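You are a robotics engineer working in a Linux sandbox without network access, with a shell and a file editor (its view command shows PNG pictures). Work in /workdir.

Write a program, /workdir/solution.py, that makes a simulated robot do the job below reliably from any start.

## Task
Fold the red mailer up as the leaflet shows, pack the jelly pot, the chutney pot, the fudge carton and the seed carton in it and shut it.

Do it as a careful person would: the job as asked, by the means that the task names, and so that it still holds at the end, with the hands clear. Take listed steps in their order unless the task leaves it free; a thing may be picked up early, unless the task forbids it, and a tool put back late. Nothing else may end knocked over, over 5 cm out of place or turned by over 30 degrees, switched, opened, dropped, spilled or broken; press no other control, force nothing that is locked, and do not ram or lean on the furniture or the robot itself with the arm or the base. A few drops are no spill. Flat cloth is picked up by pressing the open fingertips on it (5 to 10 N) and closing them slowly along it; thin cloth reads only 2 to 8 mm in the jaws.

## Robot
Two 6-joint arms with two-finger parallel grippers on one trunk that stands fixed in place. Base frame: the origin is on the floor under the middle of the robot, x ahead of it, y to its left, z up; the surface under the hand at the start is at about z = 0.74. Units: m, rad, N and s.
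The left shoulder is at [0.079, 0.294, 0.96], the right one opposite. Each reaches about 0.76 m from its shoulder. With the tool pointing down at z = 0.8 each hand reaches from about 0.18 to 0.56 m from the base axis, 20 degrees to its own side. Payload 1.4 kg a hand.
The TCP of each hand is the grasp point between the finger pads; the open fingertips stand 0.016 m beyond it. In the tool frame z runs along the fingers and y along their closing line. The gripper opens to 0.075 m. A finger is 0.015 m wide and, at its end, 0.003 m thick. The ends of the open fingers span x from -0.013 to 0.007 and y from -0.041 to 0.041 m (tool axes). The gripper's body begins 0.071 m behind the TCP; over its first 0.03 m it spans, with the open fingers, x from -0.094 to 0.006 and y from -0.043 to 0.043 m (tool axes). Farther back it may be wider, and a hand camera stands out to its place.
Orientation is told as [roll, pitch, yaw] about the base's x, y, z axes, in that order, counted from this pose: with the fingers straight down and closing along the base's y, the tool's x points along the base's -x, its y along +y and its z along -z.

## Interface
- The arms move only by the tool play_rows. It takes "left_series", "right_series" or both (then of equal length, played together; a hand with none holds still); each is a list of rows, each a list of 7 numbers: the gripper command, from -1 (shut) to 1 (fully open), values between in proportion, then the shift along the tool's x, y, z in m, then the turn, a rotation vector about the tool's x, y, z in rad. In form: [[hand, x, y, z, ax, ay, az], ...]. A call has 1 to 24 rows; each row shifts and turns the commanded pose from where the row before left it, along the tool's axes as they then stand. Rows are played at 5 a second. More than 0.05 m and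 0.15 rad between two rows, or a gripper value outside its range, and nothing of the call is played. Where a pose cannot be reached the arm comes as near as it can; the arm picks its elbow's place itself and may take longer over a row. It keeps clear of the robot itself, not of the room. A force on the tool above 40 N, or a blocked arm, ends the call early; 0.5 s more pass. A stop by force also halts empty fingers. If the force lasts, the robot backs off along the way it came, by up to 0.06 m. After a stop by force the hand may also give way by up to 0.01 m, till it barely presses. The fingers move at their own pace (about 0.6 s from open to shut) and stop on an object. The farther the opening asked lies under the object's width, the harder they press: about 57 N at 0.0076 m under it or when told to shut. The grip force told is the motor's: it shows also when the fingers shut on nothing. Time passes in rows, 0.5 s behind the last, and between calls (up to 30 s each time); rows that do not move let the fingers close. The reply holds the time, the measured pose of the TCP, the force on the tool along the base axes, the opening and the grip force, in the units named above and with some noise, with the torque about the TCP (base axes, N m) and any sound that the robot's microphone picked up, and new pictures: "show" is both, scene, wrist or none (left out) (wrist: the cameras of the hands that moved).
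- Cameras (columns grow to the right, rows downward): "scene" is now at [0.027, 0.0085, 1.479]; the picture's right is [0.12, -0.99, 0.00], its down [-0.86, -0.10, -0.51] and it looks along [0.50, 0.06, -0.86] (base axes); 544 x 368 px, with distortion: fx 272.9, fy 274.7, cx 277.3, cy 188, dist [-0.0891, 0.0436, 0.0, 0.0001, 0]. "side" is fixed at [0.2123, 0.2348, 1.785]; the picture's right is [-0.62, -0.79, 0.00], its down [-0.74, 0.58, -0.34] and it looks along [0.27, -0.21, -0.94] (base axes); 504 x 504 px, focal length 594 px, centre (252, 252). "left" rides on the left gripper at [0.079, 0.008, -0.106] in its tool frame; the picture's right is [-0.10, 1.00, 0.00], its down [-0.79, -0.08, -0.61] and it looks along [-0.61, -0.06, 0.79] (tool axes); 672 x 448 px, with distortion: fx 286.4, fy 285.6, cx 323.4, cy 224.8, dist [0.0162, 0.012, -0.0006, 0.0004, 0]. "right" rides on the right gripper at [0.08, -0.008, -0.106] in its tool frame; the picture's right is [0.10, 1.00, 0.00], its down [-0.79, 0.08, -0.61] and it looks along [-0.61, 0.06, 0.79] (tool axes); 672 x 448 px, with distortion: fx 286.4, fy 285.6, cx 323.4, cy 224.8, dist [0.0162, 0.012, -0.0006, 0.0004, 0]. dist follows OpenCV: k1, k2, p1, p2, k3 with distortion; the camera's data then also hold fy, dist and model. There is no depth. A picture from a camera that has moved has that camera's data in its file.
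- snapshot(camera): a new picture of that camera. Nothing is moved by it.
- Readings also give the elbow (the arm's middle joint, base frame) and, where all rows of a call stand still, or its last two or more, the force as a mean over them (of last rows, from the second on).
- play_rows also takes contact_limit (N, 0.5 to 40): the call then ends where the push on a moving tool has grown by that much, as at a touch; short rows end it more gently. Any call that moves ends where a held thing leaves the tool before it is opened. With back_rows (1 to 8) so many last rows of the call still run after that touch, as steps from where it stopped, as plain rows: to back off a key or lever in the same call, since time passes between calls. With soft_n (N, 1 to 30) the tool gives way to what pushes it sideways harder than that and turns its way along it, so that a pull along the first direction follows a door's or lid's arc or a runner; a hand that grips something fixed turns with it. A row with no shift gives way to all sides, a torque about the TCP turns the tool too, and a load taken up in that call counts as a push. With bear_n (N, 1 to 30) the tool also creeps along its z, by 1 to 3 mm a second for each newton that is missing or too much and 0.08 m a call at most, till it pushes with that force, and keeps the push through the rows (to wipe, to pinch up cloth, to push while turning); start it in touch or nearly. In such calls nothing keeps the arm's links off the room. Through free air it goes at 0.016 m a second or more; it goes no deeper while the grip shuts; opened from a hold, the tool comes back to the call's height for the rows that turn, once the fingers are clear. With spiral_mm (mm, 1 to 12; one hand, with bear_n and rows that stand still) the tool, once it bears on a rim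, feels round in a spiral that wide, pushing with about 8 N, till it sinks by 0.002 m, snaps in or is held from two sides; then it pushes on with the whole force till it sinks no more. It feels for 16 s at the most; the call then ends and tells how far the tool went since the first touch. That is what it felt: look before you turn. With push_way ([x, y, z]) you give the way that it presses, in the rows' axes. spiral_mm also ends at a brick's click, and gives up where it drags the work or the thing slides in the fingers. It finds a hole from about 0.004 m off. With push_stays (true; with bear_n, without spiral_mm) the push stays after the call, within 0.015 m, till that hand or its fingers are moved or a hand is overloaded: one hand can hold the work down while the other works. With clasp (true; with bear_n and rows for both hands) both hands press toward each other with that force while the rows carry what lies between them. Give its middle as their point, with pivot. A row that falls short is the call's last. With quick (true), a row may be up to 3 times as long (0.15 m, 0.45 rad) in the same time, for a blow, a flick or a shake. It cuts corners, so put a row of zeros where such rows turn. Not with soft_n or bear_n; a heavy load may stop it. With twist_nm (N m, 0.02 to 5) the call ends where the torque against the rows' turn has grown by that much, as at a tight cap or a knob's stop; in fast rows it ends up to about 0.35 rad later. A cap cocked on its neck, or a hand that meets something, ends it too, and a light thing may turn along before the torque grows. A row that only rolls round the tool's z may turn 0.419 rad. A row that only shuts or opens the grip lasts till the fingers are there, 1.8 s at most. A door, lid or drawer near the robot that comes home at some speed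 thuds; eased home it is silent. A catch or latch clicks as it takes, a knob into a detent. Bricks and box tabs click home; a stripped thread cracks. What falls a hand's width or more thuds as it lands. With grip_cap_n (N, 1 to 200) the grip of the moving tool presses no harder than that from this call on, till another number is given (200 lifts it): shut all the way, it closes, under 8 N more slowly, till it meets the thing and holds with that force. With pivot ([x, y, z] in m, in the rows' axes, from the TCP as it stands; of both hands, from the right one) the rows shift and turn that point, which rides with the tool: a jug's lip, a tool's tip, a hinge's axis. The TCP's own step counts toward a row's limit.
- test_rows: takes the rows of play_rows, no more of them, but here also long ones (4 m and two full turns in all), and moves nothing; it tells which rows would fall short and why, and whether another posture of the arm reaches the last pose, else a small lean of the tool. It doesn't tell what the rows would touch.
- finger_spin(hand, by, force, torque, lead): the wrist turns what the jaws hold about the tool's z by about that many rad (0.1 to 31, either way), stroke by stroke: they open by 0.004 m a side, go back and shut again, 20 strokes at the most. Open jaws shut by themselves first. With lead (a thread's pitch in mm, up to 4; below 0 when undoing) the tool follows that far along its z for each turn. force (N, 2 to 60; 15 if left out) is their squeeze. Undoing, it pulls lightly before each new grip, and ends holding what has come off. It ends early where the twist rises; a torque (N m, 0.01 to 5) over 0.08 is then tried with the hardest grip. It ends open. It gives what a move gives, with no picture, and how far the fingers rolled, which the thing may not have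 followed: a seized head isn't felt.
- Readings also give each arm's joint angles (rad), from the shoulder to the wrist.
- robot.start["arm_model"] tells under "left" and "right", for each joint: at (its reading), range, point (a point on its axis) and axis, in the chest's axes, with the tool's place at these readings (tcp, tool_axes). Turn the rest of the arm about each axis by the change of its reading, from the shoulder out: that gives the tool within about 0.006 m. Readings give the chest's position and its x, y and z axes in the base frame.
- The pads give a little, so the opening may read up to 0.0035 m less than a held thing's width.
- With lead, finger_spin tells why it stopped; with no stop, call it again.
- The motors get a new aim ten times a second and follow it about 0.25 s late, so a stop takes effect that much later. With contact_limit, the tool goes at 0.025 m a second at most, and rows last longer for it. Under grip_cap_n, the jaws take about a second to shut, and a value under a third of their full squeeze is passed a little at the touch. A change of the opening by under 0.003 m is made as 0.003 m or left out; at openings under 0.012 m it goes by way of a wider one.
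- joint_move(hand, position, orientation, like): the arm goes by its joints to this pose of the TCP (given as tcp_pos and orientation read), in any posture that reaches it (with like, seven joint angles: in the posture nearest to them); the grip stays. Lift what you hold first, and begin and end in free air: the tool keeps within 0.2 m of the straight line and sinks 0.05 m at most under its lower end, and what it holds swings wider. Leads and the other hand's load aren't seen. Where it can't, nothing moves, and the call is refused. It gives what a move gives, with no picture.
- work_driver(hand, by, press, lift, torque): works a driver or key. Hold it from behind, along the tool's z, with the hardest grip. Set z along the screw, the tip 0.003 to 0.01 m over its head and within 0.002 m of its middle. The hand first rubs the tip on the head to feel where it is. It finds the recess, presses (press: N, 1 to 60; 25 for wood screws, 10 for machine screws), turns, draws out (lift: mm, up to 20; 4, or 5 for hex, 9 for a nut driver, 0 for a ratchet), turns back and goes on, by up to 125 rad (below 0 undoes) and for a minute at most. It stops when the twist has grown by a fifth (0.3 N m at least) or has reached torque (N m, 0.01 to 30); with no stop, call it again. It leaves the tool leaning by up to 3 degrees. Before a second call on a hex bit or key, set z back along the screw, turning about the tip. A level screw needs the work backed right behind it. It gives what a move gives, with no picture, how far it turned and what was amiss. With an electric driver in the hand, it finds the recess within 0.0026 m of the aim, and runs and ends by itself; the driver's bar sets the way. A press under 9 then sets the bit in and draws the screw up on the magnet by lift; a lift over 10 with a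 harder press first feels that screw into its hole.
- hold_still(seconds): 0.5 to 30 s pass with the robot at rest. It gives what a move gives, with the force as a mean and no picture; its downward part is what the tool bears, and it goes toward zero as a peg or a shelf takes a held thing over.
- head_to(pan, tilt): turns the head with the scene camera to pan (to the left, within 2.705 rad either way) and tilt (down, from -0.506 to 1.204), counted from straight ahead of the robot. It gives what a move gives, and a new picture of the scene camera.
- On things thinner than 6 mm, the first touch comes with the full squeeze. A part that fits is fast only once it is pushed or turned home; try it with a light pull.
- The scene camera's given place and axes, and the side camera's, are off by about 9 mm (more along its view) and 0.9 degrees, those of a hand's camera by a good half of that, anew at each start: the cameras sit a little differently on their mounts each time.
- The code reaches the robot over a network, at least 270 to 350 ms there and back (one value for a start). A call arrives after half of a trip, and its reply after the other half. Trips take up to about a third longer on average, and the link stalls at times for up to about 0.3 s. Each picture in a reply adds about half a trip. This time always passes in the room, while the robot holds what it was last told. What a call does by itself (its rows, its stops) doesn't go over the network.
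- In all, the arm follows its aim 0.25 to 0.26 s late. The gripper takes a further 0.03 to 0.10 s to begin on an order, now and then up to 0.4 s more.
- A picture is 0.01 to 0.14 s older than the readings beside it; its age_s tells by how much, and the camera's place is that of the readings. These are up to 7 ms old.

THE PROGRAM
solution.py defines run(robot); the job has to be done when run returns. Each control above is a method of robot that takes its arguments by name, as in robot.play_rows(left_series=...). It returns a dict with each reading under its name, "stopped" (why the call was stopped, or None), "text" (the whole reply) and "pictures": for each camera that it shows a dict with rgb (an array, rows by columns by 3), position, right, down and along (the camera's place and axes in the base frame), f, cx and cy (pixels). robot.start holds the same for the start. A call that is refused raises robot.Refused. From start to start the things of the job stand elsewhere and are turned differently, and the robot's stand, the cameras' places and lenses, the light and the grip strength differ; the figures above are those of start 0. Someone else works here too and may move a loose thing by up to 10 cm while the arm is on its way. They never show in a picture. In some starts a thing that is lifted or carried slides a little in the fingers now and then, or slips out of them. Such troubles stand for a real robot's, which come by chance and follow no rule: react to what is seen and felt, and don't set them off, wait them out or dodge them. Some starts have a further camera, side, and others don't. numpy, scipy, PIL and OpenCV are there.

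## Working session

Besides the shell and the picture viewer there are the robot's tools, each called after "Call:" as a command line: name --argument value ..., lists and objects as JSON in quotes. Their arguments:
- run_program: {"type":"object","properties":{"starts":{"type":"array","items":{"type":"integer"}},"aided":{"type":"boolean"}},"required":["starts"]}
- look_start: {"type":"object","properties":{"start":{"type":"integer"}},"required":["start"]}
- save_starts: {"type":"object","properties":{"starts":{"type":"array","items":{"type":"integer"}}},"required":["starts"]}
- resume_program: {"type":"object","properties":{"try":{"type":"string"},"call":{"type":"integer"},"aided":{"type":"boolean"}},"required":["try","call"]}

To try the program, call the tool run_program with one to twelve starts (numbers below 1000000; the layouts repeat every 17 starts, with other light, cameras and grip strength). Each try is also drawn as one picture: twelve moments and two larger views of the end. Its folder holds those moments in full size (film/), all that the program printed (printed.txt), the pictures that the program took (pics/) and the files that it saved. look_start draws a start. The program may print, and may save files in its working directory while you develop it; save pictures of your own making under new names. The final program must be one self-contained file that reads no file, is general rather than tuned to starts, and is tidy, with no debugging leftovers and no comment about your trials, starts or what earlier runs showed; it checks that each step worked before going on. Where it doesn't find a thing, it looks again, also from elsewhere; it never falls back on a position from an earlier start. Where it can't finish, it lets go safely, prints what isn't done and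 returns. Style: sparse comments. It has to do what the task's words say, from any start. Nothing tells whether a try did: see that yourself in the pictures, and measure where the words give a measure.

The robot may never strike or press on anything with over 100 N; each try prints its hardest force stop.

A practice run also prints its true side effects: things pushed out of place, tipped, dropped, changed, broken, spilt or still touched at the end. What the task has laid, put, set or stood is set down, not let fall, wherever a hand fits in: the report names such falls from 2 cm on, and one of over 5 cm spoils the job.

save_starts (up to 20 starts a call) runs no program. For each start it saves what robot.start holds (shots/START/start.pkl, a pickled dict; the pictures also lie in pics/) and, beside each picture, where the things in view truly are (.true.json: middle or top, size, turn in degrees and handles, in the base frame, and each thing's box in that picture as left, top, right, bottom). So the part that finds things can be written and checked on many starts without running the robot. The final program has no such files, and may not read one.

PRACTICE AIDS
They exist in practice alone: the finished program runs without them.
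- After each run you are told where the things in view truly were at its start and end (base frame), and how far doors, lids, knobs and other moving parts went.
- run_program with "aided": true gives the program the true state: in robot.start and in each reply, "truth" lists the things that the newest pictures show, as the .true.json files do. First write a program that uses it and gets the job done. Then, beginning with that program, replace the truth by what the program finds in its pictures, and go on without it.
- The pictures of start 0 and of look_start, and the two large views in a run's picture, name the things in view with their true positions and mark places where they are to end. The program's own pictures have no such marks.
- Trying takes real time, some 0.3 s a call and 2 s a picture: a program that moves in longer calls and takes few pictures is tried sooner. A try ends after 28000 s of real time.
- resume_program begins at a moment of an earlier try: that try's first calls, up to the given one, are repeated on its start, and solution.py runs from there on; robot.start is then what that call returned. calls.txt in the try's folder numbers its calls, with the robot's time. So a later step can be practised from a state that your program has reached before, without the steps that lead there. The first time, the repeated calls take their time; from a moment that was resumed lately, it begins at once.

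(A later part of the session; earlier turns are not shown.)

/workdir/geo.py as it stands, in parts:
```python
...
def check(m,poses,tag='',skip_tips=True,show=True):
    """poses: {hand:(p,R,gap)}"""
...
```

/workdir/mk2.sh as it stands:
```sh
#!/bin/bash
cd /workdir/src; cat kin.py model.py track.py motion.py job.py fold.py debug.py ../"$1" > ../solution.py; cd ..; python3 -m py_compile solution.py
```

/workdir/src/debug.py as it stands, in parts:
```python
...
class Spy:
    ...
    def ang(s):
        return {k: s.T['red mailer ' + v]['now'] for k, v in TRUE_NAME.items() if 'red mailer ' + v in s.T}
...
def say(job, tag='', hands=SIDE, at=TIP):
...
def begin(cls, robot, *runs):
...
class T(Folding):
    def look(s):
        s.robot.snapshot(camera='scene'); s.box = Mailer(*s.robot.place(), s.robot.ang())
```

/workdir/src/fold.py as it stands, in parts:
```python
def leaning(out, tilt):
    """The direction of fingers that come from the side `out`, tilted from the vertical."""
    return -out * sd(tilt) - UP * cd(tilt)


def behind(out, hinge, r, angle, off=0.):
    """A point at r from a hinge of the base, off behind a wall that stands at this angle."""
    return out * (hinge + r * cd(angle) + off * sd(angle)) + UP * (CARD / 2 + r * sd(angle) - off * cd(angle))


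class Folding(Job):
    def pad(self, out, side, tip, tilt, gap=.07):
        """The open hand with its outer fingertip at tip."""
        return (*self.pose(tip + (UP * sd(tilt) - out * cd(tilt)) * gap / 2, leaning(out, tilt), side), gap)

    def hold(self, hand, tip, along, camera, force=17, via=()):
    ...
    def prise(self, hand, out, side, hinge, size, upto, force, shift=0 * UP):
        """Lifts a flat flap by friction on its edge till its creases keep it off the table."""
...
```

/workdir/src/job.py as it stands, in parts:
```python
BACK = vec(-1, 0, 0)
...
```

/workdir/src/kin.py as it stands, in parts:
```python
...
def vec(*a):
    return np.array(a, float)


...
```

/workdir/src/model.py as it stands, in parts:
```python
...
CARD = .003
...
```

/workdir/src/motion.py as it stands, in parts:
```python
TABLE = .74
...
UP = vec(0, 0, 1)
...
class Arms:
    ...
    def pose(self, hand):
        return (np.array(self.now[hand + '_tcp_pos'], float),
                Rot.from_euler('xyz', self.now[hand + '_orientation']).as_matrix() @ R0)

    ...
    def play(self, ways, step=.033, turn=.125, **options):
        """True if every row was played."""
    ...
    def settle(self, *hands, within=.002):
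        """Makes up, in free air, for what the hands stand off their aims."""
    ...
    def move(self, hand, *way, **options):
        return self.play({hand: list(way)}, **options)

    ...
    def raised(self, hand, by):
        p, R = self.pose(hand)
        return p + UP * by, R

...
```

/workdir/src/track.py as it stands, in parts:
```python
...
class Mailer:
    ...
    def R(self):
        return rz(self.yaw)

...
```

```bash
cd /workdir && cat > t2.py <<'EOF'
from geo import *
for yc in (.0,.04):
  m=Mailer((.39,yc,TABLE),-180,{'back':85,'lid':8}); near=U
  j=Folding.__new__(Folding); j.box=m
  for tip,fw,ln in ((vec(0,.14,.15),.3,.6),(vec(0,.13,.25),.7,.2),(vec(0,.0,.25),.7,0),(vec(0,.0,.25),.9,0),(vec(0,0,.17),.5,0),(vec(0,0,.06),.3,0),(vec(.0,0,.003),.25,0),(vec(.0,0,.003),.25,-.1)):
    check(m,{'right':j.pose(tip,-UP-fw*near-ln*V,near)},f'{tip} {fw} {ln}')
EOF
python3 t2.py
cat > exp/x8.py <<'EOF'
def run(robot):
    j = begin(T, robot, '034_start9'); a = j.arms
    near = U * np.sign(j.box.R.T @ BACK)[0]; f, b = 'left', 'right'
    def over(v, z, fw, ln=0): return j.pose(vec(0, v, z), -UP - fw * near - ln * V, near)
    a.play({f: [j.pose(vec(0, -.16, .02), leaning(-V, 50), near)], b: [over(.15, .15, .3, .6), over(.13, .255, .8, .2)]}); j.look()
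    a.move(b, over(0, .255, .8), over(0, .17, .5)); say(j, 'in', [b])
    a.move(b, over(.125, .17, .5), step=.012, show='scene'); say(j, 'tip', [b])
    def at(th, r=.04, t=55): return j.pose(behind(-V, .059, r, th, .005), leaning(-V, t), near)
    a.move(f, j.pose(vec(0, -.13, .01), leaning(-V, 55), near), j.pose(vec(0, -.09, .01), leaning(-V, 55), near), step=.015); say(j, 'under', [f])
    a.move(b, over(0, .17, .5), step=.012, show='scene'); say(j, 'down', [b])
    j.hold(b, vec(0, 0, CARD), -UP - .25 * near, near); j.look()
    for th in (40, 70, 100, 120, 135, 150):
        a.move(f, at(th - 12), at(th), step=.01); say(j, f'th{th}')
    a.now = j.robot.hold_still(seconds=6); j.robot.snapshot(camera='scene'); say(j, 'wait')
    a.move(f, at(120), at(90), at(60, .05), at(45, .09), step=.012); say(j, 'rel')
    a.move(b, over(0, .01, .25), over(0, .08, .3), step=.015); j.look(); say(j, 'end')
EOF
./mk2.sh exp/x8.py
```

```text
[0.   0.14 0.15] 0.3 0.6 | r room 1.00(J4) body 102 tab 185 body-tuck 80 
[0.   0.13 0.25] 0.7 0.2 | r room 0.83(J4) body 120 tab 281 fingB-tuck 80 
[0.   0.   0.25] 0.7 0 | r room 0.53(J4) body 122 tab 285 fingA-tuck 61 
[0.   0.   0.25] 0.9 0 | r room 0.69(J4) body 106 tab 266 fingA-tuck 59 
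[0.   0.   0.17] 0.5 0 | r room 0.67(J4) body 92 tab 227 body-tuck 10 
[0.   0.   0.06] 0.3 0 | r room 0.83(J4) body 86 tab 127 arm-tuck 4 
[0.    0.    0.003] 0.25 0 | r room 0.94(J4) body 92 tab 71 arm-tuck 0 
[0.    0.    0.003] 0.25 -0.1 | r room 0.81(J4) body 92 tab 66 arm-tuck 12 
[0.   0.14 0.15] 0.3 0.6 | r room 1.05(J4) body 102 tab 185 body-tuck 80 
[0.   0.13 0.25] 0.7 0.2 | r room 0.82(J4) body 120 tab 281 fingB-tuck 80 
[0.   0.   0.25] 0.7 0 | r room 0.43(J4) body 122 tab 285 fingA-tuck 61 
[0.   0.   0.25] 0.9 0 | r room 0.60(J4) body 106 tab 266 fingA-tuck 59 
[0.   0.   0.17] 0.5 0 | r room 0.57(J4) body 92 tab 227 body-tuck 10 
[0.   0.   0.06] 0.3 0 | r room 0.73(J4) body 86 tab 127 arm-tuck 4 
[0.    0.    0.003] 0.25 0 | r room 0.83(J4) body 92 tab 71 arm-tuck 0 
[0.    0.    0.003] 0.25 -0.1 | r room 0.68(J4) body 92 tab 66 arm-tuck 12 
```

Call:
resume_program --try "runs/034_start9" --call 54 --aided true

```text
start 9: the program ran to its end; ended at 197 s after 22 calls; force stops 0; side effects: none; picture: runs/035_start9/film.png
truly, at the start (base frame, m): red mailer middle [0.377, -0.114, 0.741], turned -80.0 degrees; jelly pot middle [0.328, 0.328, 0.756], turned -15.0 degrees; red mailer inside top [0.381, -0.114, 0.743], turned -80.0 degrees; chutney pot middle [0.538, 0.393, 0.756], turned 62.0 degrees; fudge carton middle [0.326, -0.467, 0.75], turned 87.0 degrees; seed carton middle [0.398, -0.538, 0.749], turned -38.0 degrees; red mailer left front ear middle [0.27, -0.005, 0.741], turned to -0.0 degrees (shut 90.0, open 0.0); red mailer left wall top middle [0.349, 0.048, 0.741], turned to 0.0 degrees (shut 90.0, open 0.0); red mailer left inner wall middle [0.343, 0.079, 0.741], turned to 0.0 degrees (shut 90.0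, open 0.0); red mailer left outer wall middle [0.354, 0.016, 0.741], turned to -0.0 degrees (shut 90.0, open 0.0); red mailer front wall middle [0.291, -0.13, 0.741], turned to 0.0 degrees (shut 90.0, open 0.0); red mailer left back ear middle [0.441, 0.025, 0.741], turned to 0.0 degrees (shut 90.0, open 0.0); red mailer right front ear middle [0.314, -0.253, 0.741], turned to -0.0 degrees (shut 90.0, open 0.0); red mailer right outer wall middle [0.4, -0.245, 0.741], turned to -0.0 degrees (shut 90.0, open 0.0); red mailer right wall top middle [0.406, -0.277, 0.741], turned to 0.0 degrees (shut 90.0, open 0.0); red mailer right inner wall middle [0.412, -0.308, 0.741], turned to 0.0 degrees (shut 90.0, open 0.0)
truly, at the end (base frame, m): red mailer middle [0.392, -0.004, 0.741], turned -177.0 degrees; jelly pot middle [0.328, 0.328, 0.756], turned -15.0 degrees; red mailer inside top [0.392, -0.008, 0.743], turned -177.0 degrees; chutney pot middle [0.538, 0.393, 0.756], turned 62.0 degrees; fudge carton middle [0.326, -0.467, 0.75], turned 87.0 degrees; seed carton middle [0.398, -0.538, 0.749], turned -38.0 degrees; red mailer front wall middle [0.387, 0.084, 0.742], turned to 0.9 degrees (shut 90.0, open 0.0); red mailer lid middle [0.397, -0.093, 0.853], turned to 6.0 degrees (shut 90.0, open 0.0); red mailer back wall middle [0.396, -0.072, 0.769], turned to 71.9 degrees (shut 90.0, open 0.0); red mailer right front ear middle [0.261, 0.076, 0.742], turned to 0.1 degrees (shut 90.0, open 0.0); red mailer right outer wall middle [0.26, -0.011, 0.742], turned to 0.6 degrees (shut 90.0, open 0.0); red mailer left front ear middle [0.513, 0.089, 0.742], turned to 0.1 degrees (shut 90.0, open 0.0); red mailer right lid wing middle [0.283, -0.099, 0.854], turned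 to 0.2 degrees (shut 90.0, open 0.0); red mailer tuck flap middle [0.398, -0.11, 0.934], turned to -0.1 degrees (shut 90.0, open 0.0); red mailer left lid wing middle [0.51, -0.087, 0.854], turned to 0.4 degrees (shut 90.0, open 0.0); red mailer left outer wall middle [0.524, 0.003, 0.742], turned to 0.4 degrees (shut 90.0, open 0.0)
truly, parts that move: red mailer left front ear turns from 90 (shut) to 0 (open) degrees: -0 at the start, -0 to 0.1 on the way, 0.1 at the end; red mailer left wall top turns from 90 (shut) to 0 (open) degrees: 0 at the start, 0 to 0.2 on the way, 0.2 at the end; red mailer left inner wall turns from 90 (shut) to 0 (open) degrees: 0 at the start, 0 to 0 on the way, 0 at the end; red mailer left outer wall turns from 90 (shut) to 0 (open) degrees: -0 at the start, -0 to 0.5 on the way, 0.4 at the end; red mailer front wall turns from 90 (shut) to 0 (open) degrees: 0 at the start, 0 to 0.9 on the way, 0.9 at the end; red mailer left back ear turns from 90 (shut) to 0 (open) degrees: 0 at the start, -13.7 to 0.4 on the way, -0.5 at the end; red mailer right front ear turns from 90 (shut) to 0 (open) degrees: -0 at the start, -0 to 0.1 on the way, 0.1 at the end; red mailer right outer wall turns from 90 (shut) to 0 (open) degrees: -0 at the start, -0 to 0.8 on the way, 0.6 at the end
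#3 in r[ -1  -3 169] F[-1.2  0.2 -2.3] g0 | M[0 0 1] y0 t0 | back=85 lid=8
#4 tip r[  4 123 171] F[-0.4  0.7  0.7] g0 | M[0 0 8] y0 t7 | back=70 lid=6
#5 under l[ -3 -88  15] F[-0.6  0.5 -0.5] g0 | M[-1 22  8] y-1 t6 | back=70 lid=6
#6 down r[  2   0 171] F[-0.4  0.5  0.8] g0 | M[ 0 23  8] y0 t6 | back=70 lid=6
#10 hold r[-1  0  5] F[ -0.6  -0.3 -20.1] g0 | M[ 0 23  1] y0 t0 | front=1 back=72 lid=6 outerR=1
#12 th40 l[ -4 -91  26] F[-0.2  0.1 -0.4] g0 r[ -1 -24   5] F[ -0.6  -0.3 -20. ] g0 | M[0 0 1] y0 t0 | front=1 back=72 lid=6 outerR=1
#13 th70 l[ -3 -76  40] F[-0.6  1.  -0.6] g0 r[ -1 -24   5] F[ -0.6  -0.3 -20. ] g0 | M[0 0 1] y0 t0 | front=1 back=72 lid=6 outerR=1
#14 th100 l[ -3 -54  45] F[-0.1 -0.3 -0.5] g0 r[ -1 -24   5] F[ -0.6  -0.2 -20. ] g0 | M[0 0 1] y0 t0 | front=1 back=72 lid=6 outerR=1
  >>#15 ['left hand out of reach, approached as far as the arm can: row 2 (row 2: the arm would meet the other arm; short by 0.01 m and 0.0 rad)']
#15 th120 l[ -6 -48  46] F[-0.1  0.3 -0.1] g0 r[ -1 -24   5] F[ -0.6  -0.2 -20. ] g0 | M[0 0 1] y0 t0 | front=1 back=72 lid=6 outerR=1
#16 th135 l[  2 -36  29] F[-0.4  0.5  0.3] g0 r[ -1 -23   5] F[ -0.6  -0.2 -20. ] g0 | M[0 0 1] y0 t0 | front=1 back=72 lid=6 outerR=1
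  >>#17 ['left hand out of reach, approached as far as the arm can: row 2 (row 2: the arm would meet the other arm; short by 0.005 m and 0.0 rad)']
#17 th150 l[ -1 -33  27] F[ 0.1  0.2 -0.1] g0 r[ -1 -23   5] F[ -0.6  -0.2 -20. ] g0 | M[0 0 1] y0 t0 | front=1 back=72 lid=6 outerR=1
#19 wait l[ -1 -33  27] F[ 0.  -0.2  0.3] g0 r[ -1 -23   5] F[ -0.6  -0.2 -20. ] g0 | M[0 0 1] y0 t0 | front=1 back=72 lid=6 outerR=1
  >>#20 ['left hand out of reach, approached as far as the arm can: row 1 (row 1: the arm would meet the other arm; short by 0.008 m and 0.017 rad)']
#20 rel l[ -1 -33  27] F[-0.  -0.   0.1] g0 r[ -1 -23   5] F[ -0.6  -0.2 -20. ] g0 | M[0 0 1] y0 t0 | front=1 back=72 lid=6 outerR=1
#22 end l[ -1 -37  27] F[-0.  -0.   0.1] g0 r[-3 -5 81] F[-0.7 -0.6 -4.3] g0 | M[0 0 1] y0 t0 | front=1 back=72 lid=6
```

```bash
cd /workdir
cat >> src/fold.py <<'EOF'

    def wait(self, seconds):
        self.arms.now = self.robot.hold_still(seconds=seconds)

    def release(self, hand, by=.05):
        a = self.arms
        a.move(hand, a.raised(hand, .004), a.raised(hand, by), step=.02)

    def raise_lid(self, f, b, near):
        a = self.arms
        self.hold(f, vec(0, -.025, CARD), leaning(-V, 47), near)
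        self.look()
        self.prise(b, V, near, .059, .2255, 32, 6)
        a.move(b, self.pad(V, near, V * .31 + UP * .04, 48), self.pad(V, near, V * .303 + UP * .012, 48))
        a.settle(b)
        a.move(b, self.pad(V, near, V * .303, 48), self.pad(V, near, V * .25, 48), step=.008)
        say(self, 'under', [b])  #D
        arc = [self.pad(V, near, behind(V, .059, .19, x, .003), min(48, 98 - .8 * x)) for x in range(10, 91, 10)]
        a.move(b, *arc, step=.025)
        self.wait(4)
        say(self, 'raised', [b])  #D
        a.move(b, *arc[:3:-1], self.pad(V, near, behind(V, .059, .26, 45), 45), step=.025)
        self.release(f, .03)
        say(self, 'out', [b])  #D

    def front_wall(self, f, b, near):
        a = self.arms

        def on_lid(r, angle):
            return (*self.pose(behind(V, .059, r, angle, -.005), leaning(V, 25) - .2 * near, near), 0)

        def under(r, angle):
            return self.pose(behind(-V, .059, r, angle, .005), leaning(-V, 55), near)

        a.play({f: [self.pose(vec(0, -.15, .04), leaning(-V, 55), near), self.pose(vec(0, -.15, .012), leaning(-V, 55), near)],
                b: [on_lid(.26, 45), on_lid(.26, 62), on_lid(.15, 75)]})
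        self.look()
        a.move(b, *[on_lid(.15, x) for x in (60, 45, 30, 15)], step=.015)
        say(self, 'tipped')  #D
        a.move(f, self.pose(vec(0, -.082, .008), leaning(-V, 55), near), step=.015)
        say(self, 'under', [f])  #D
        a.move(b, *[on_lid(.15, x) for x in (30, 50, 75)], step=.015)
        self.look()
        self.hold(b, vec(0, .003, CARD), leaning(V, 25) - .15 * near, near)
        self.look()
        for x in (45, 90, 120, 150):
            a.move(f, *[under(.042, y) for y in (x - 30, x - 15, x)], step=.01)
            say(self, f'a{x}')  #D
        self.wait(6)
        say(self, 'waited')  #D
        a.move(f, under(.042, 120), under(.042, 90), under(.045, 60), under(.09, 40), step=.012)
        self.release(b, .09)
        say(self, 'front')  #D

    def back_wall(self, f, b, near):
        a = self.arms

        def under(r, angle, tilt):
            return self.pose(behind(V, .059, r, angle, .005), leaning(V, tilt), near)

        a.move(b, under(.15, 75, 25), under(.27, 62, 30), under(.28, 35, 50), under(.25, 22, 55), under(.13, 30, 55))
        self.look()
        self.hold(f, vec(0, .01, CARD), leaning(-V, 25) - .15 * near, near, via=[vec(0, -.1, .1), vec(0, -.01, .09)])
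        self.look()
        a.move(b, under(.11, 55, 55), under(.1, 75, 52), under(.09, 100, 42), under(.09, 108, 40), step=.015)
        self.wait(3)
        say(self, 'second')  #D
        a.move(b, under(.1, 75, 52), under(.11, 50, 55), step=.015)
        self.release(f, .08)
        a.move(f, *[self.pose(p, leaning(-V, 55), near) for p in (vec(0, -.09, .08), vec(0, -.09, .02), vec(0, -.067, .008))])
        say(self, 'block')  #D
        for x in (80, 100, 125, 145, 162):
            a.move(b, under(.06, x, np.clip(130 - .8 * x, 15, 52)), step=.012)
            say(self, f'a{x}')  #D
        self.wait(6)
        say(self, 'waited')  #D
        a.move(b, under(.06, 125, 30), under(.07, 90, 45), under(.11, 55, 55), step=.015)
        a.move(f, self.pose(vec(0, -.12, .04), leaning(-V, 50), near))
        say(self, 'back')  #D
EOF
cat > exp/x9.py <<'EOF'
def run(robot):
    j = begin(T, robot); a = j.arms; j.look()
    near = U * np.sign(j.box.R.T @ BACK)[0]; f, b = 'left', 'right'
    j.raise_lid(f, b, near); j.front_wall(f, b, near)
    if j.robot.ang()['front'] > 30: j.back_wall(f, b, near)
    j.look()
EOF
./mk2.sh exp/x9.py
```

```text
(no output)
```

Call:
resume_program --try "runs/022_start9" --call 18 --aided true

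```text
start 9: the program ran to its end; ended at 182 s after 58 calls; force stops 0; side effects: none; picture: runs/036_start9/film.png
truly, at the start (base frame, m): red mailer middle [0.377, -0.114, 0.741], turned -80.0 degrees; jelly pot middle [0.328, 0.328, 0.756], turned -15.0 degrees; red mailer inside top [0.381, -0.114, 0.743], turned -80.0 degrees; chutney pot middle [0.538, 0.393, 0.756], turned 62.0 degrees; fudge carton middle [0.326, -0.467, 0.75], turned 87.0 degrees; seed carton middle [0.398, -0.538, 0.749], turned -38.0 degrees; red mailer left front ear middle [0.27, -0.005, 0.741], turned to -0.0 degrees (shut 90.0, open 0.0); red mailer left wall top middle [0.349, 0.048, 0.741], turned to 0.0 degrees (shut 90.0, open 0.0); red mailer left inner wall middle [0.343, 0.079, 0.741], turned to 0.0 degrees (shut 90.0, open 0.0); red mailer left outer wall middle [0.354, 0.016, 0.741], turned to -0.0 degrees (shut 90.0, open 0.0); red mailer front wall middle [0.291, -0.13, 0.741], turned to 0.0 degrees (shut 90.0, open 0.0); red mailer left back ear middle [0.441, 0.025, 0.741], turned to 0.0 degrees (shut 90.0, open 0.0); red mailer right front ear middle [0.314, -0.253, 0.741], turned to -0.0 degrees (shut 90.0, open 0.0); red mailer right outer wall middle [0.4, -0.245, 0.741], turned to -0.0 degrees (shut 90.0, open 0.0); red mailer right wall top middle [0.406, -0.277, 0.741], turned to 0.0 degrees (shut 90.0, open 0.0); red mailer right inner wall middle [0.412, -0.308, 0.741], turned to 0.0 degrees (shut 90.0, open 0.0)
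truly, at the end (base frame, m): red mailer middle [0.393, 0.032, 0.741], turned -178.0 degrees; jelly pot middle [0.328, 0.328, 0.756], turned -15.0 degrees; red mailer inside top [0.393, 0.028, 0.743], turned -178.0 degrees; chutney pot middle [0.538, 0.393, 0.756], turned 62.0 degrees; fudge carton middle [0.326, -0.467, 0.75], turned 87.0 degrees; seed carton middle [0.398, -0.538, 0.749], turned -38.0 degrees; red mailer front wall middle [0.391, 0.096, 0.77], turned to 78.8 degrees (shut 90.0, open 0.0); red mailer lid middle [0.395, -0.036, 0.856], turned to 8.3 degrees (shut 90.0, open 0.0); red mailer back wall middle [0.395, -0.032, 0.77], turned to 81.7 degrees (shut 90.0, open 0.0); red mailer tuck flap middle [0.395, -0.035, 0.939], turned to 0.0 degrees (shut 90.0, open 0.0); red mailer right lid wing middle [0.282, -0.039, 0.858], turned to 0.4 degrees (shut 90.0, open 0.0); red mailer left lid wing middle [0.509, -0.032, 0.858], turned to 0.6 degrees (shut 90.0, open 0.0); red mailer right front ear middle [0.265, 0.093, 0.769], turned to -1.1 degrees (shut 90.0, open 0.0); red mailer left front ear middle [0.517, 0.1, 0.769], turned to -1.1 degrees (shut 90.0, open 0.0); red mailer right back ear middle [0.269, -0.035, 0.769], turned to -0.6 degrees (shut 90.0, open 0.0); red mailer left back ear middle [0.521, -0.028, 0.769], turned to -0.6 degrees (shut 90.0, open 0.0)
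truly, parts that move: red mailer left front ear turns from 90 (shut) to 0 (open) degrees: -0 at the start, -1.2 to 0.1 on the way, -1.1 at the end; red mailer left wall top turns from 90 (shut) to 0 (open) degrees: 0 at the start, 0 to 0.2 on the way, 0.2 at the end; red mailer left inner wall turns from 90 (shut) to 0 (open) degrees: 0 at the start, 0 to 0 on the way, 0 at the end; red mailer left outer wall turns from 90 (shut) to 0 (open) degrees: -0 at the start, -0 to 1.9 on the way, 0 at the end; red mailer front wall turns from 90 (shut) to 0 (open) degrees: 0 at the start, 0 to 134.8 on the way, 78.8 at the end; red mailer left back ear turns from 90 (shut) to 0 (open) degrees: 0 at the start, -9.2 to 0.4 on the way, -0.6 at the end; red mailer right front ear turns from 90 (shut) to 0 (open) degrees: -0 at the start, -1.2 to 0.1 on the way, -1.1 at the end; red mailer right outer wall turns from 90 (shut) to 0 (open) degrees: -0 at the start, -0 to 2.2 on the way, 0 at the end
-0.8  0.4] g0 | M[ 0 11 35] y0 t34 | back=34 lid=7 tuck=1
#29 hold r[2 4 6] F[ -0.5  -0.9 -18.3] g0 | M[  0 -10  10] y0 t9 | front=19 back=32 lid=7 tuck=1? outerR=2 outerL=2
#31 a45 l[   0 -101   12] F[0.1 1.2 3.3] g0 r[ 2 14  1] F[ -0.1  -0.1 -16.6] g0 | M[0 1 3] y0 t1 | front=25 back=31 lid=7 tuck=1? outerR=1 outerL=1
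#32 a90 l[  1 -84  28] F[-1.   8.3  0. ] g0 r[ 2 14  0] F[  0.1   0.2 -16.3] g0 | M[0 1 1] y0 t0 | front=53 back=31 lid=7 tuck=1? outerR=1 outerL=1
#33 a120 l[ -1 -62  27] F[-1.3  8.7  0.5] g0 r[ 2 14  0] F[  0.1   0.2 -16.3] g0 | M[0 1 1] y0 t0 | front=90 back=31 lid=7 tuck=1? outerR=1 outerL=1
#34 a150 l[ -9 -41  22] F[-0.5  8.1 -0.7] g0 r[ 2 14  0] F[  0.1   0.2 -16.3] g0 | M[0 1 1] y0 t0 | front=135 back=31 lid=7 tuck=1? fearR=-1 fearL=-1
#35 waited l[ -9 -41  22] F[-0.5  8.1 -0.7] g0 r[ 2 15  0] F[  0.1   0.2 -16.3] g0 | M[0 1 1] y0 t0 | front=135 back=31 lid=7 tuck=1? fearR=-1 fearL=-1
#37 front l[  -3 -129   58] F[-0.4 -0.3  0.2] g0 r[ 4 14 86] F[-0.2  0.5  0.3] g0 | M[0 1 1] y0 t0 | front=79 back=31 lid=7 tuck=1? fearR=-1 fearL=-1
#43 hold l[ 5 -2 -4] F[  0.4   1.  -15.9] g0 | M[0 0 1] y0 t0 | front=79 back=31 lid=7 tuck=1 fearR=-1 fearL=-1?
#46 second l[ 5 -1 -4] F[  0.4   0.9 -15.8] g0 r[ 1 43 86] F[-0.3 -2.1 -0.3] g0 | M[0 0 1] y0 t0 | front=79 back=94 lid=12 fearR=-1 fearL=-1?
#49 block l[ -2 -67  10] F[-0.2  0.6 -0.6] g0 r[  2 135  81] F[-1.  -0.7  0.3] g0 | M[0 0 1] y0 t0 | front=79 back=47 lid=9 fearR=-1 fearL=-1
#50 a80 l[ -2 -67   9] F[-0.2  0.7 -0.2] g0 r[ 4 76 56] F[-0.4  0.4  1.4] g0 | M[0 0 3] y-1 t2 | front=79 back=68 lid=9 fearR=-1 fearL=-1
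#51 a100 l[ -2 -68   8] F[-0.1  1.1 -0.3] g0 r[ 2 58 57] F[-0.5 -1.7 -0.1] g0 | M[ 0 -1  3] y0 t2 | front=79 back=84 lid=8 fearR=-1 fearL=-1
#52 a125 l[ -2 -68   8] F[-0.1  1.1 -0.2] g0 r[ 1 36 54] F[-0.6 -3.6 -3.4] g0 | M[-1 -2  1] y0 t0 | front=79 back=108 lid=8 fearR=-1 fearL=-1
#53 a145 l[ -2 -68   8] F[-0.1  1.  -0.2] g0 r[ 2 15 45] F[-0.4 -1.9 -4. ] g0 | M[-1 -2  1] y0 t0 | front=79 back=133 lid=8 fearR=-1 fearL=-1
#54 a162 l[ -2 -68   8] F[-0.1  1.  -0.2] g0 r[ 2 11 41] F[-0.7 -3.7 -7.7] g0 | M[-1 -2  1] y0 t0 | front=79 back=138 lid=8 fearR=-1 bearR=-3 fearL=-1 bearL=-3
#55 waited l[ -2 -68   8] F[-0.1  1.  -0.2] g0 r[ 2  9 39] F[-0.7 -3.4 -7. ] g0 | M[-1 -2  1] y0 t0 | front=79 back=140 lid=8 fearR=-1 bearR=-9 fearL=-1 bearL=-9
#57 back l[  -4 -122   42] F[-0.3  2.7 -2.2] g0 r[  3 127  88] F[-1.1 -0.6  0.4] g0 | M[ 0 -2  1] y0 t0 | front=79 back=82 lid=8 fearR=-1 fearL=-1
```

```bash
cd /workdir; ls; cat mk2.sh; ls exp runs
```

```text
__pycache__
dev.py
exp
geo.py
mk.sh
mk2.sh
mont.py
pics
rect.py
runs
shots
solution.py
src
start0
t1.py
t2.py
t3.py
tips.py
tmp
#!/bin/bash
cd /workdir/src; cat kin.py model.py track.py motion.py job.py fold.py debug.py ../"$1" > ../solution.py; cd ..; python3 -m py_compile solution.py
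exp:
e1.py
e10.py
e11.py
e12.py
e13.py
e2.py
e3.py
e4.py
e5.py
e6.py
e7.py
e8.py
e9.py
x1.py
x2.py
x3.py
x4.py
x5.py
x6.py
x7.py
x8.py
x9.py

runs:
002_start1
003_start1
004_start1
005_start1
006_start1
007_start1
008_start1
009_start1
010_start1
011_start1
012_start1
013_start1
014_start1
015_start14
016_start1
017_start1
018_start9
019_start9
020_start9
021_start9
022_start9
023_start12
023_start3
023_start4
023_start5
024_start9
025_start9
026_start9
027_start9
028_start9
029_start9
030_start9
031_start9
032_start9
033_start9
034_start9
035_start9
036_start9
```

```bash
cd /workdir; cat src/kin.py src/motion.py
```

```text
import numpy as np
import cv2
from scipy.spatial.transform import Rotation as Rot

R0 = np.diag([-1., 1., -1.])
SIDE = {'left': 1., 'right': -1.}
Q_LO = np.array([-2.583, -1.536, 0.035, -1.536, 0.035, -2.059])
Q_HI = np.array([3.019, 2.059, 3.054, 1.536, 3.107, 2.059])


def vec(*a):
    return np.array(a, float)


def unit(v):
    v = np.asarray(v, float)
    return v / np.linalg.norm(v)


def rotv(v):
    return cv2.Rodrigues(np.asarray(v, float))[0]


def logr(R):
    return Rot.from_matrix(R).as_rotvec()


def rx(deg):
    return rotv([np.radians(deg), 0, 0])


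def ry(deg):
    return rotv([0, np.radians(deg), 0])


def rz(deg):
    return rotv([0, 0, np.radians(deg)])


def wrap(a, half=np.pi):
    return (a + half) % (2 * half) - half


def fk(hand, q, links=False):
    s = SIDE[hand]
    pts = [(.06, .3 * s, .96), (.08, .3 * s, .96), (.08, .3 * s, 1.224), (.325, .3 * s, 1.284),
           (.399, .3 * s, 1.284), (.399, .3 * s, 1.284)]
    axes = [(0, 0, -s), (0, 1, 0), (0, 1, 0), (0, 1, 0), (0, 0, s), (-s, 0, 0)]
    R, t, out = np.eye(3), np.zeros(3), []
    for p, a, d in zip(pts, axes, np.asarray(q) - [0, 0, np.pi / 2, 0, np.pi / 2, 0]):
        p, J = np.array(p), rotv(np.array(a) * d)
        out.append((R @ p + t, R @ np.array(a, float)))
        t = t + R @ (p - J @ p)
        R = R @ J
    pose = R @ vec(.5653, .3 * s, 1.24) + t, R @ np.array([[0, 0, 1.], [0, 1, 0], [-1, 0, 0]])
    return (*pose, out) if links else pose


def ik(hand, p, R):
    """Joint angles for a TCP pose and the least room left to a joint's end (rad, below 0: out of reach)."""
    s = SIDE[hand]
    w = p + R @ vec(-.044, 0, -.1663) - vec(.06, .3 * s, .96)
    az = np.arctan2(w[1], w[0])
    T = rotv([0, 0, -az]) @ R
    z = T[:, 2]
    side = np.arcsin(np.clip(z[1], -1, 1))
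    pitch = np.arctan2(-z[2], z[0])
    X = rotv([0, 0, -side]) @ rotv([0, -pitch, 0]) @ T[:, 1]
    roll = np.arctan2(X[2], X[1])
    r, h = np.hypot(w[0], w[1]) - .02 - .074 * np.cos(pitch), w[2] + .074 * np.sin(pitch)
    a, b, d = .264, np.hypot(.245, .06), np.hypot(r, h)
    over = max(0., d - (a + b))
    d = min(d, a + b - 1e-9)
    q2 = np.arctan2(r, h) - np.arccos(np.clip((a * a + d * d - b * b) / (2 * a * d), -1, 1))
    q3 = np.pi - np.arccos(np.clip((a * a + b * b - d * d) / (2 * a * b), -1, 1)) + np.arctan2(.06, .245)
    q = vec(-s * az, q2, q3, pitch - q2 - q3 + np.pi / 2, np.pi / 2 + s * side, -s * roll)
    room = min((q - Q_LO).min(), (Q_HI - q).min(), q3 - .45 - 10 * over)
    return q, room


def jacobian(hand, q, point):
    links = fk(hand, q, True)[2]
    return np.array([np.r_[np.cross(a, point - o), a] for o, a in links]).T


KP = vec(80, 80, 80, 10, 10, 10)


def loaded(hand, p, R, point, force):
    """The command under which the soft arm stands at p, R while its point pushes with that force."""
    q = ik(hand, p, R)[0]
    return fk(hand, q + jacobian(hand, q, point)[:3].T @ force / KP)


TABLE = .74
TIP = vec(0, 0, .016)
OPEN = .075
UP = vec(0, 0, 1)
FRICTION = np.radians([.17, .6, .4, .28, .37, .3])


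def sd(deg):
    return np.sin(np.radians(deg))


def cd(deg):
    return np.cos(np.radians(deg))


def tool(tip, along, camera, at=TIP):
    """The TCP pose that puts the hand's point `at` on tip, with the fingers along and the camera toward camera."""
    z = unit(along)
    x = unit(camera - z * (z @ camera))
    R = np.c_[x, np.cross(z, x), z]
    return tip - R @ at, R


class Trouble(Exception):
    pass


class Arms:
    """Plays ways, lists of (position, axes) or (position, axes, opening), leading each joint by its friction."""

    def __init__(self, robot):
        self.robot, self.now = robot, robot.start
        self.aim = {h: self.pose(h) for h in SIDE}
        self.sent = dict(self.aim)
        self.lead = {h: np.zeros(6) for h in SIDE}
        self.gap = {h: min(OPEN, self.opening(h)) for h in SIDE}

    def pose(self, hand):
        return (np.array(self.now[hand + '_tcp_pos'], float),
                Rot.from_euler('xyz', self.now[hand + '_orientation']).as_matrix() @ R0)

    def point(self, hand, at=TIP):
        p, R = self.pose(hand)
        return p + R @ at

    def joints(self, hand):
        return np.delete(self.now[hand + '_joint angles'], 2)

    def opening(self, hand):
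        return self.now[hand + '_finger_gap']

    def _steps(self, ways, step, turn):
        at = {h: (*self.aim[h], self.gap[h]) for h in ways}
        out = {h: [] for h in ways}
        for k in range(max(len(w) for w in ways.values())):
            to = {h: (*w[min(k, len(w) - 1)], at[h][2])[:3] for h, w in ways.items()}
            spin = {h: logr(at[h][1].T @ to[h][1]) for h in ways}
            n = max(max(np.linalg.norm(to[h][0] - at[h][0]) / step, np.linalg.norm(spin[h]) / turn) for h in ways)
            n = max(1, int(np.ceil(n - 1e-6)))
            for h in ways:
                (p, R, _), (p1, R1, gap) = at[h], to[h]
                a, b = p + R @ TIP, p1 + R1 @ TIP
                for f in np.arange(1, n + 1) / n:
                    Rf = R @ rotv(spin[h] * f)
                    out[h].append((a + (b - a) * f - Rf @ TIP, Rf, gap))
            at = to
        return out

    def _row(self, hand, p, R, gap):
        q = ik(hand, p, R)[0]
        self.lead[hand] = np.clip(self.lead[hand] + np.clip(2 * (q - ik(hand, *self.aim[hand])[0]), -FRICTION, FRICTION),
                                  -FRICTION, FRICTION)
        (pa, Ra), (pb, Rb), (p0, R0_) = fk(hand, q), fk(hand, q + self.lead[hand]), self.sent[hand]
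        shift, spin = R0_.T @ (p + pb - pa - p0), logr(R0_.T @ Rb @ Ra.T @ R)
        shift, spin = [v * min(1, most / (np.linalg.norm(v) + 1e-9)) for v, most in ((shift, .049), (spin, .148))]
        self.aim[hand], self.gap[hand], self.sent[hand] = (p, R), gap, (p0 + R0_ @ shift, R0_ @ rotv(spin))
        return [float(a) for a in (np.clip(2 * gap / OPEN - 1, -1, 1), *shift, *spin)]

    def play(self, ways, step=.033, turn=.125, **options):
        """True if every row was played."""
        steps = self._steps(ways, step, turn)
        for k in range(0, len(next(iter(steps.values()))), 24):
            series = {h + '_series': [self._row(h, *r) for r in rows[k:k + 24]] for h, rows in steps.items()}
            self.now = self.robot.play_rows(**series, **options)
            if self.now['stopped'] or 'out of reach' in self.now['text']:
                for h in ways:
                    self.aim[h] = self.sent[h] = self.pose(h)
                    self.lead[h] = np.zeros(6)
                return False
        return True

    def settle(self, *hands, within=.002):
        """Makes up, in free air, for what the hands stand off their aims."""
        for _ in range(2):
            off = {h: self.aim[h] for h in hands
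                   if np.linalg.norm(self.aim[h][0] + self.aim[h][1] @ TIP - self.point(h)) > within}
            if not off:
                return
            for h in off:
                self.aim[h], self.sent[h] = self.pose(h), fk(h, ik(h, *self.pose(h))[0] + self.lead[h])
            self.play({h: [to, to] for h, to in off.items()})

    def move(self, hand, *way, **options):
        return self.play({hand: list(way)}, **options)

    def swing(self, hand, to, start=None):
        """A way to a pose along which the joints turn evenly."""
        q0, q1 = ik(hand, *(start or self.aim[hand])[:2])[0], ik(hand, *to[:2])[0]
        n = int(np.abs(q1 - q0).max() / .13) + 1
        return [(*fk(hand, q0 + (q1 - q0) * i / n), *to[2:]) for i in range(1, n)] + [to]

    def raised(self, hand, by):
        p, R = self.pose(hand)
        return p + UP * by, R

    def push(self, hand):
        """The force that the fingertips put on things, from how far the joints lag."""
        q = self.joints(hand)
        trust = 1 / vec(.45, 1.2, .6, .07, .07, .05)
        J = jacobian(hand, q, self.point(hand))[:3].T * trust[:, None]
        return np.linalg.lstsq(J, KP * (ik(hand, *self.sent[hand])[0] - self.lead[hand] - q) * trust, rcond=None)[0]
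```

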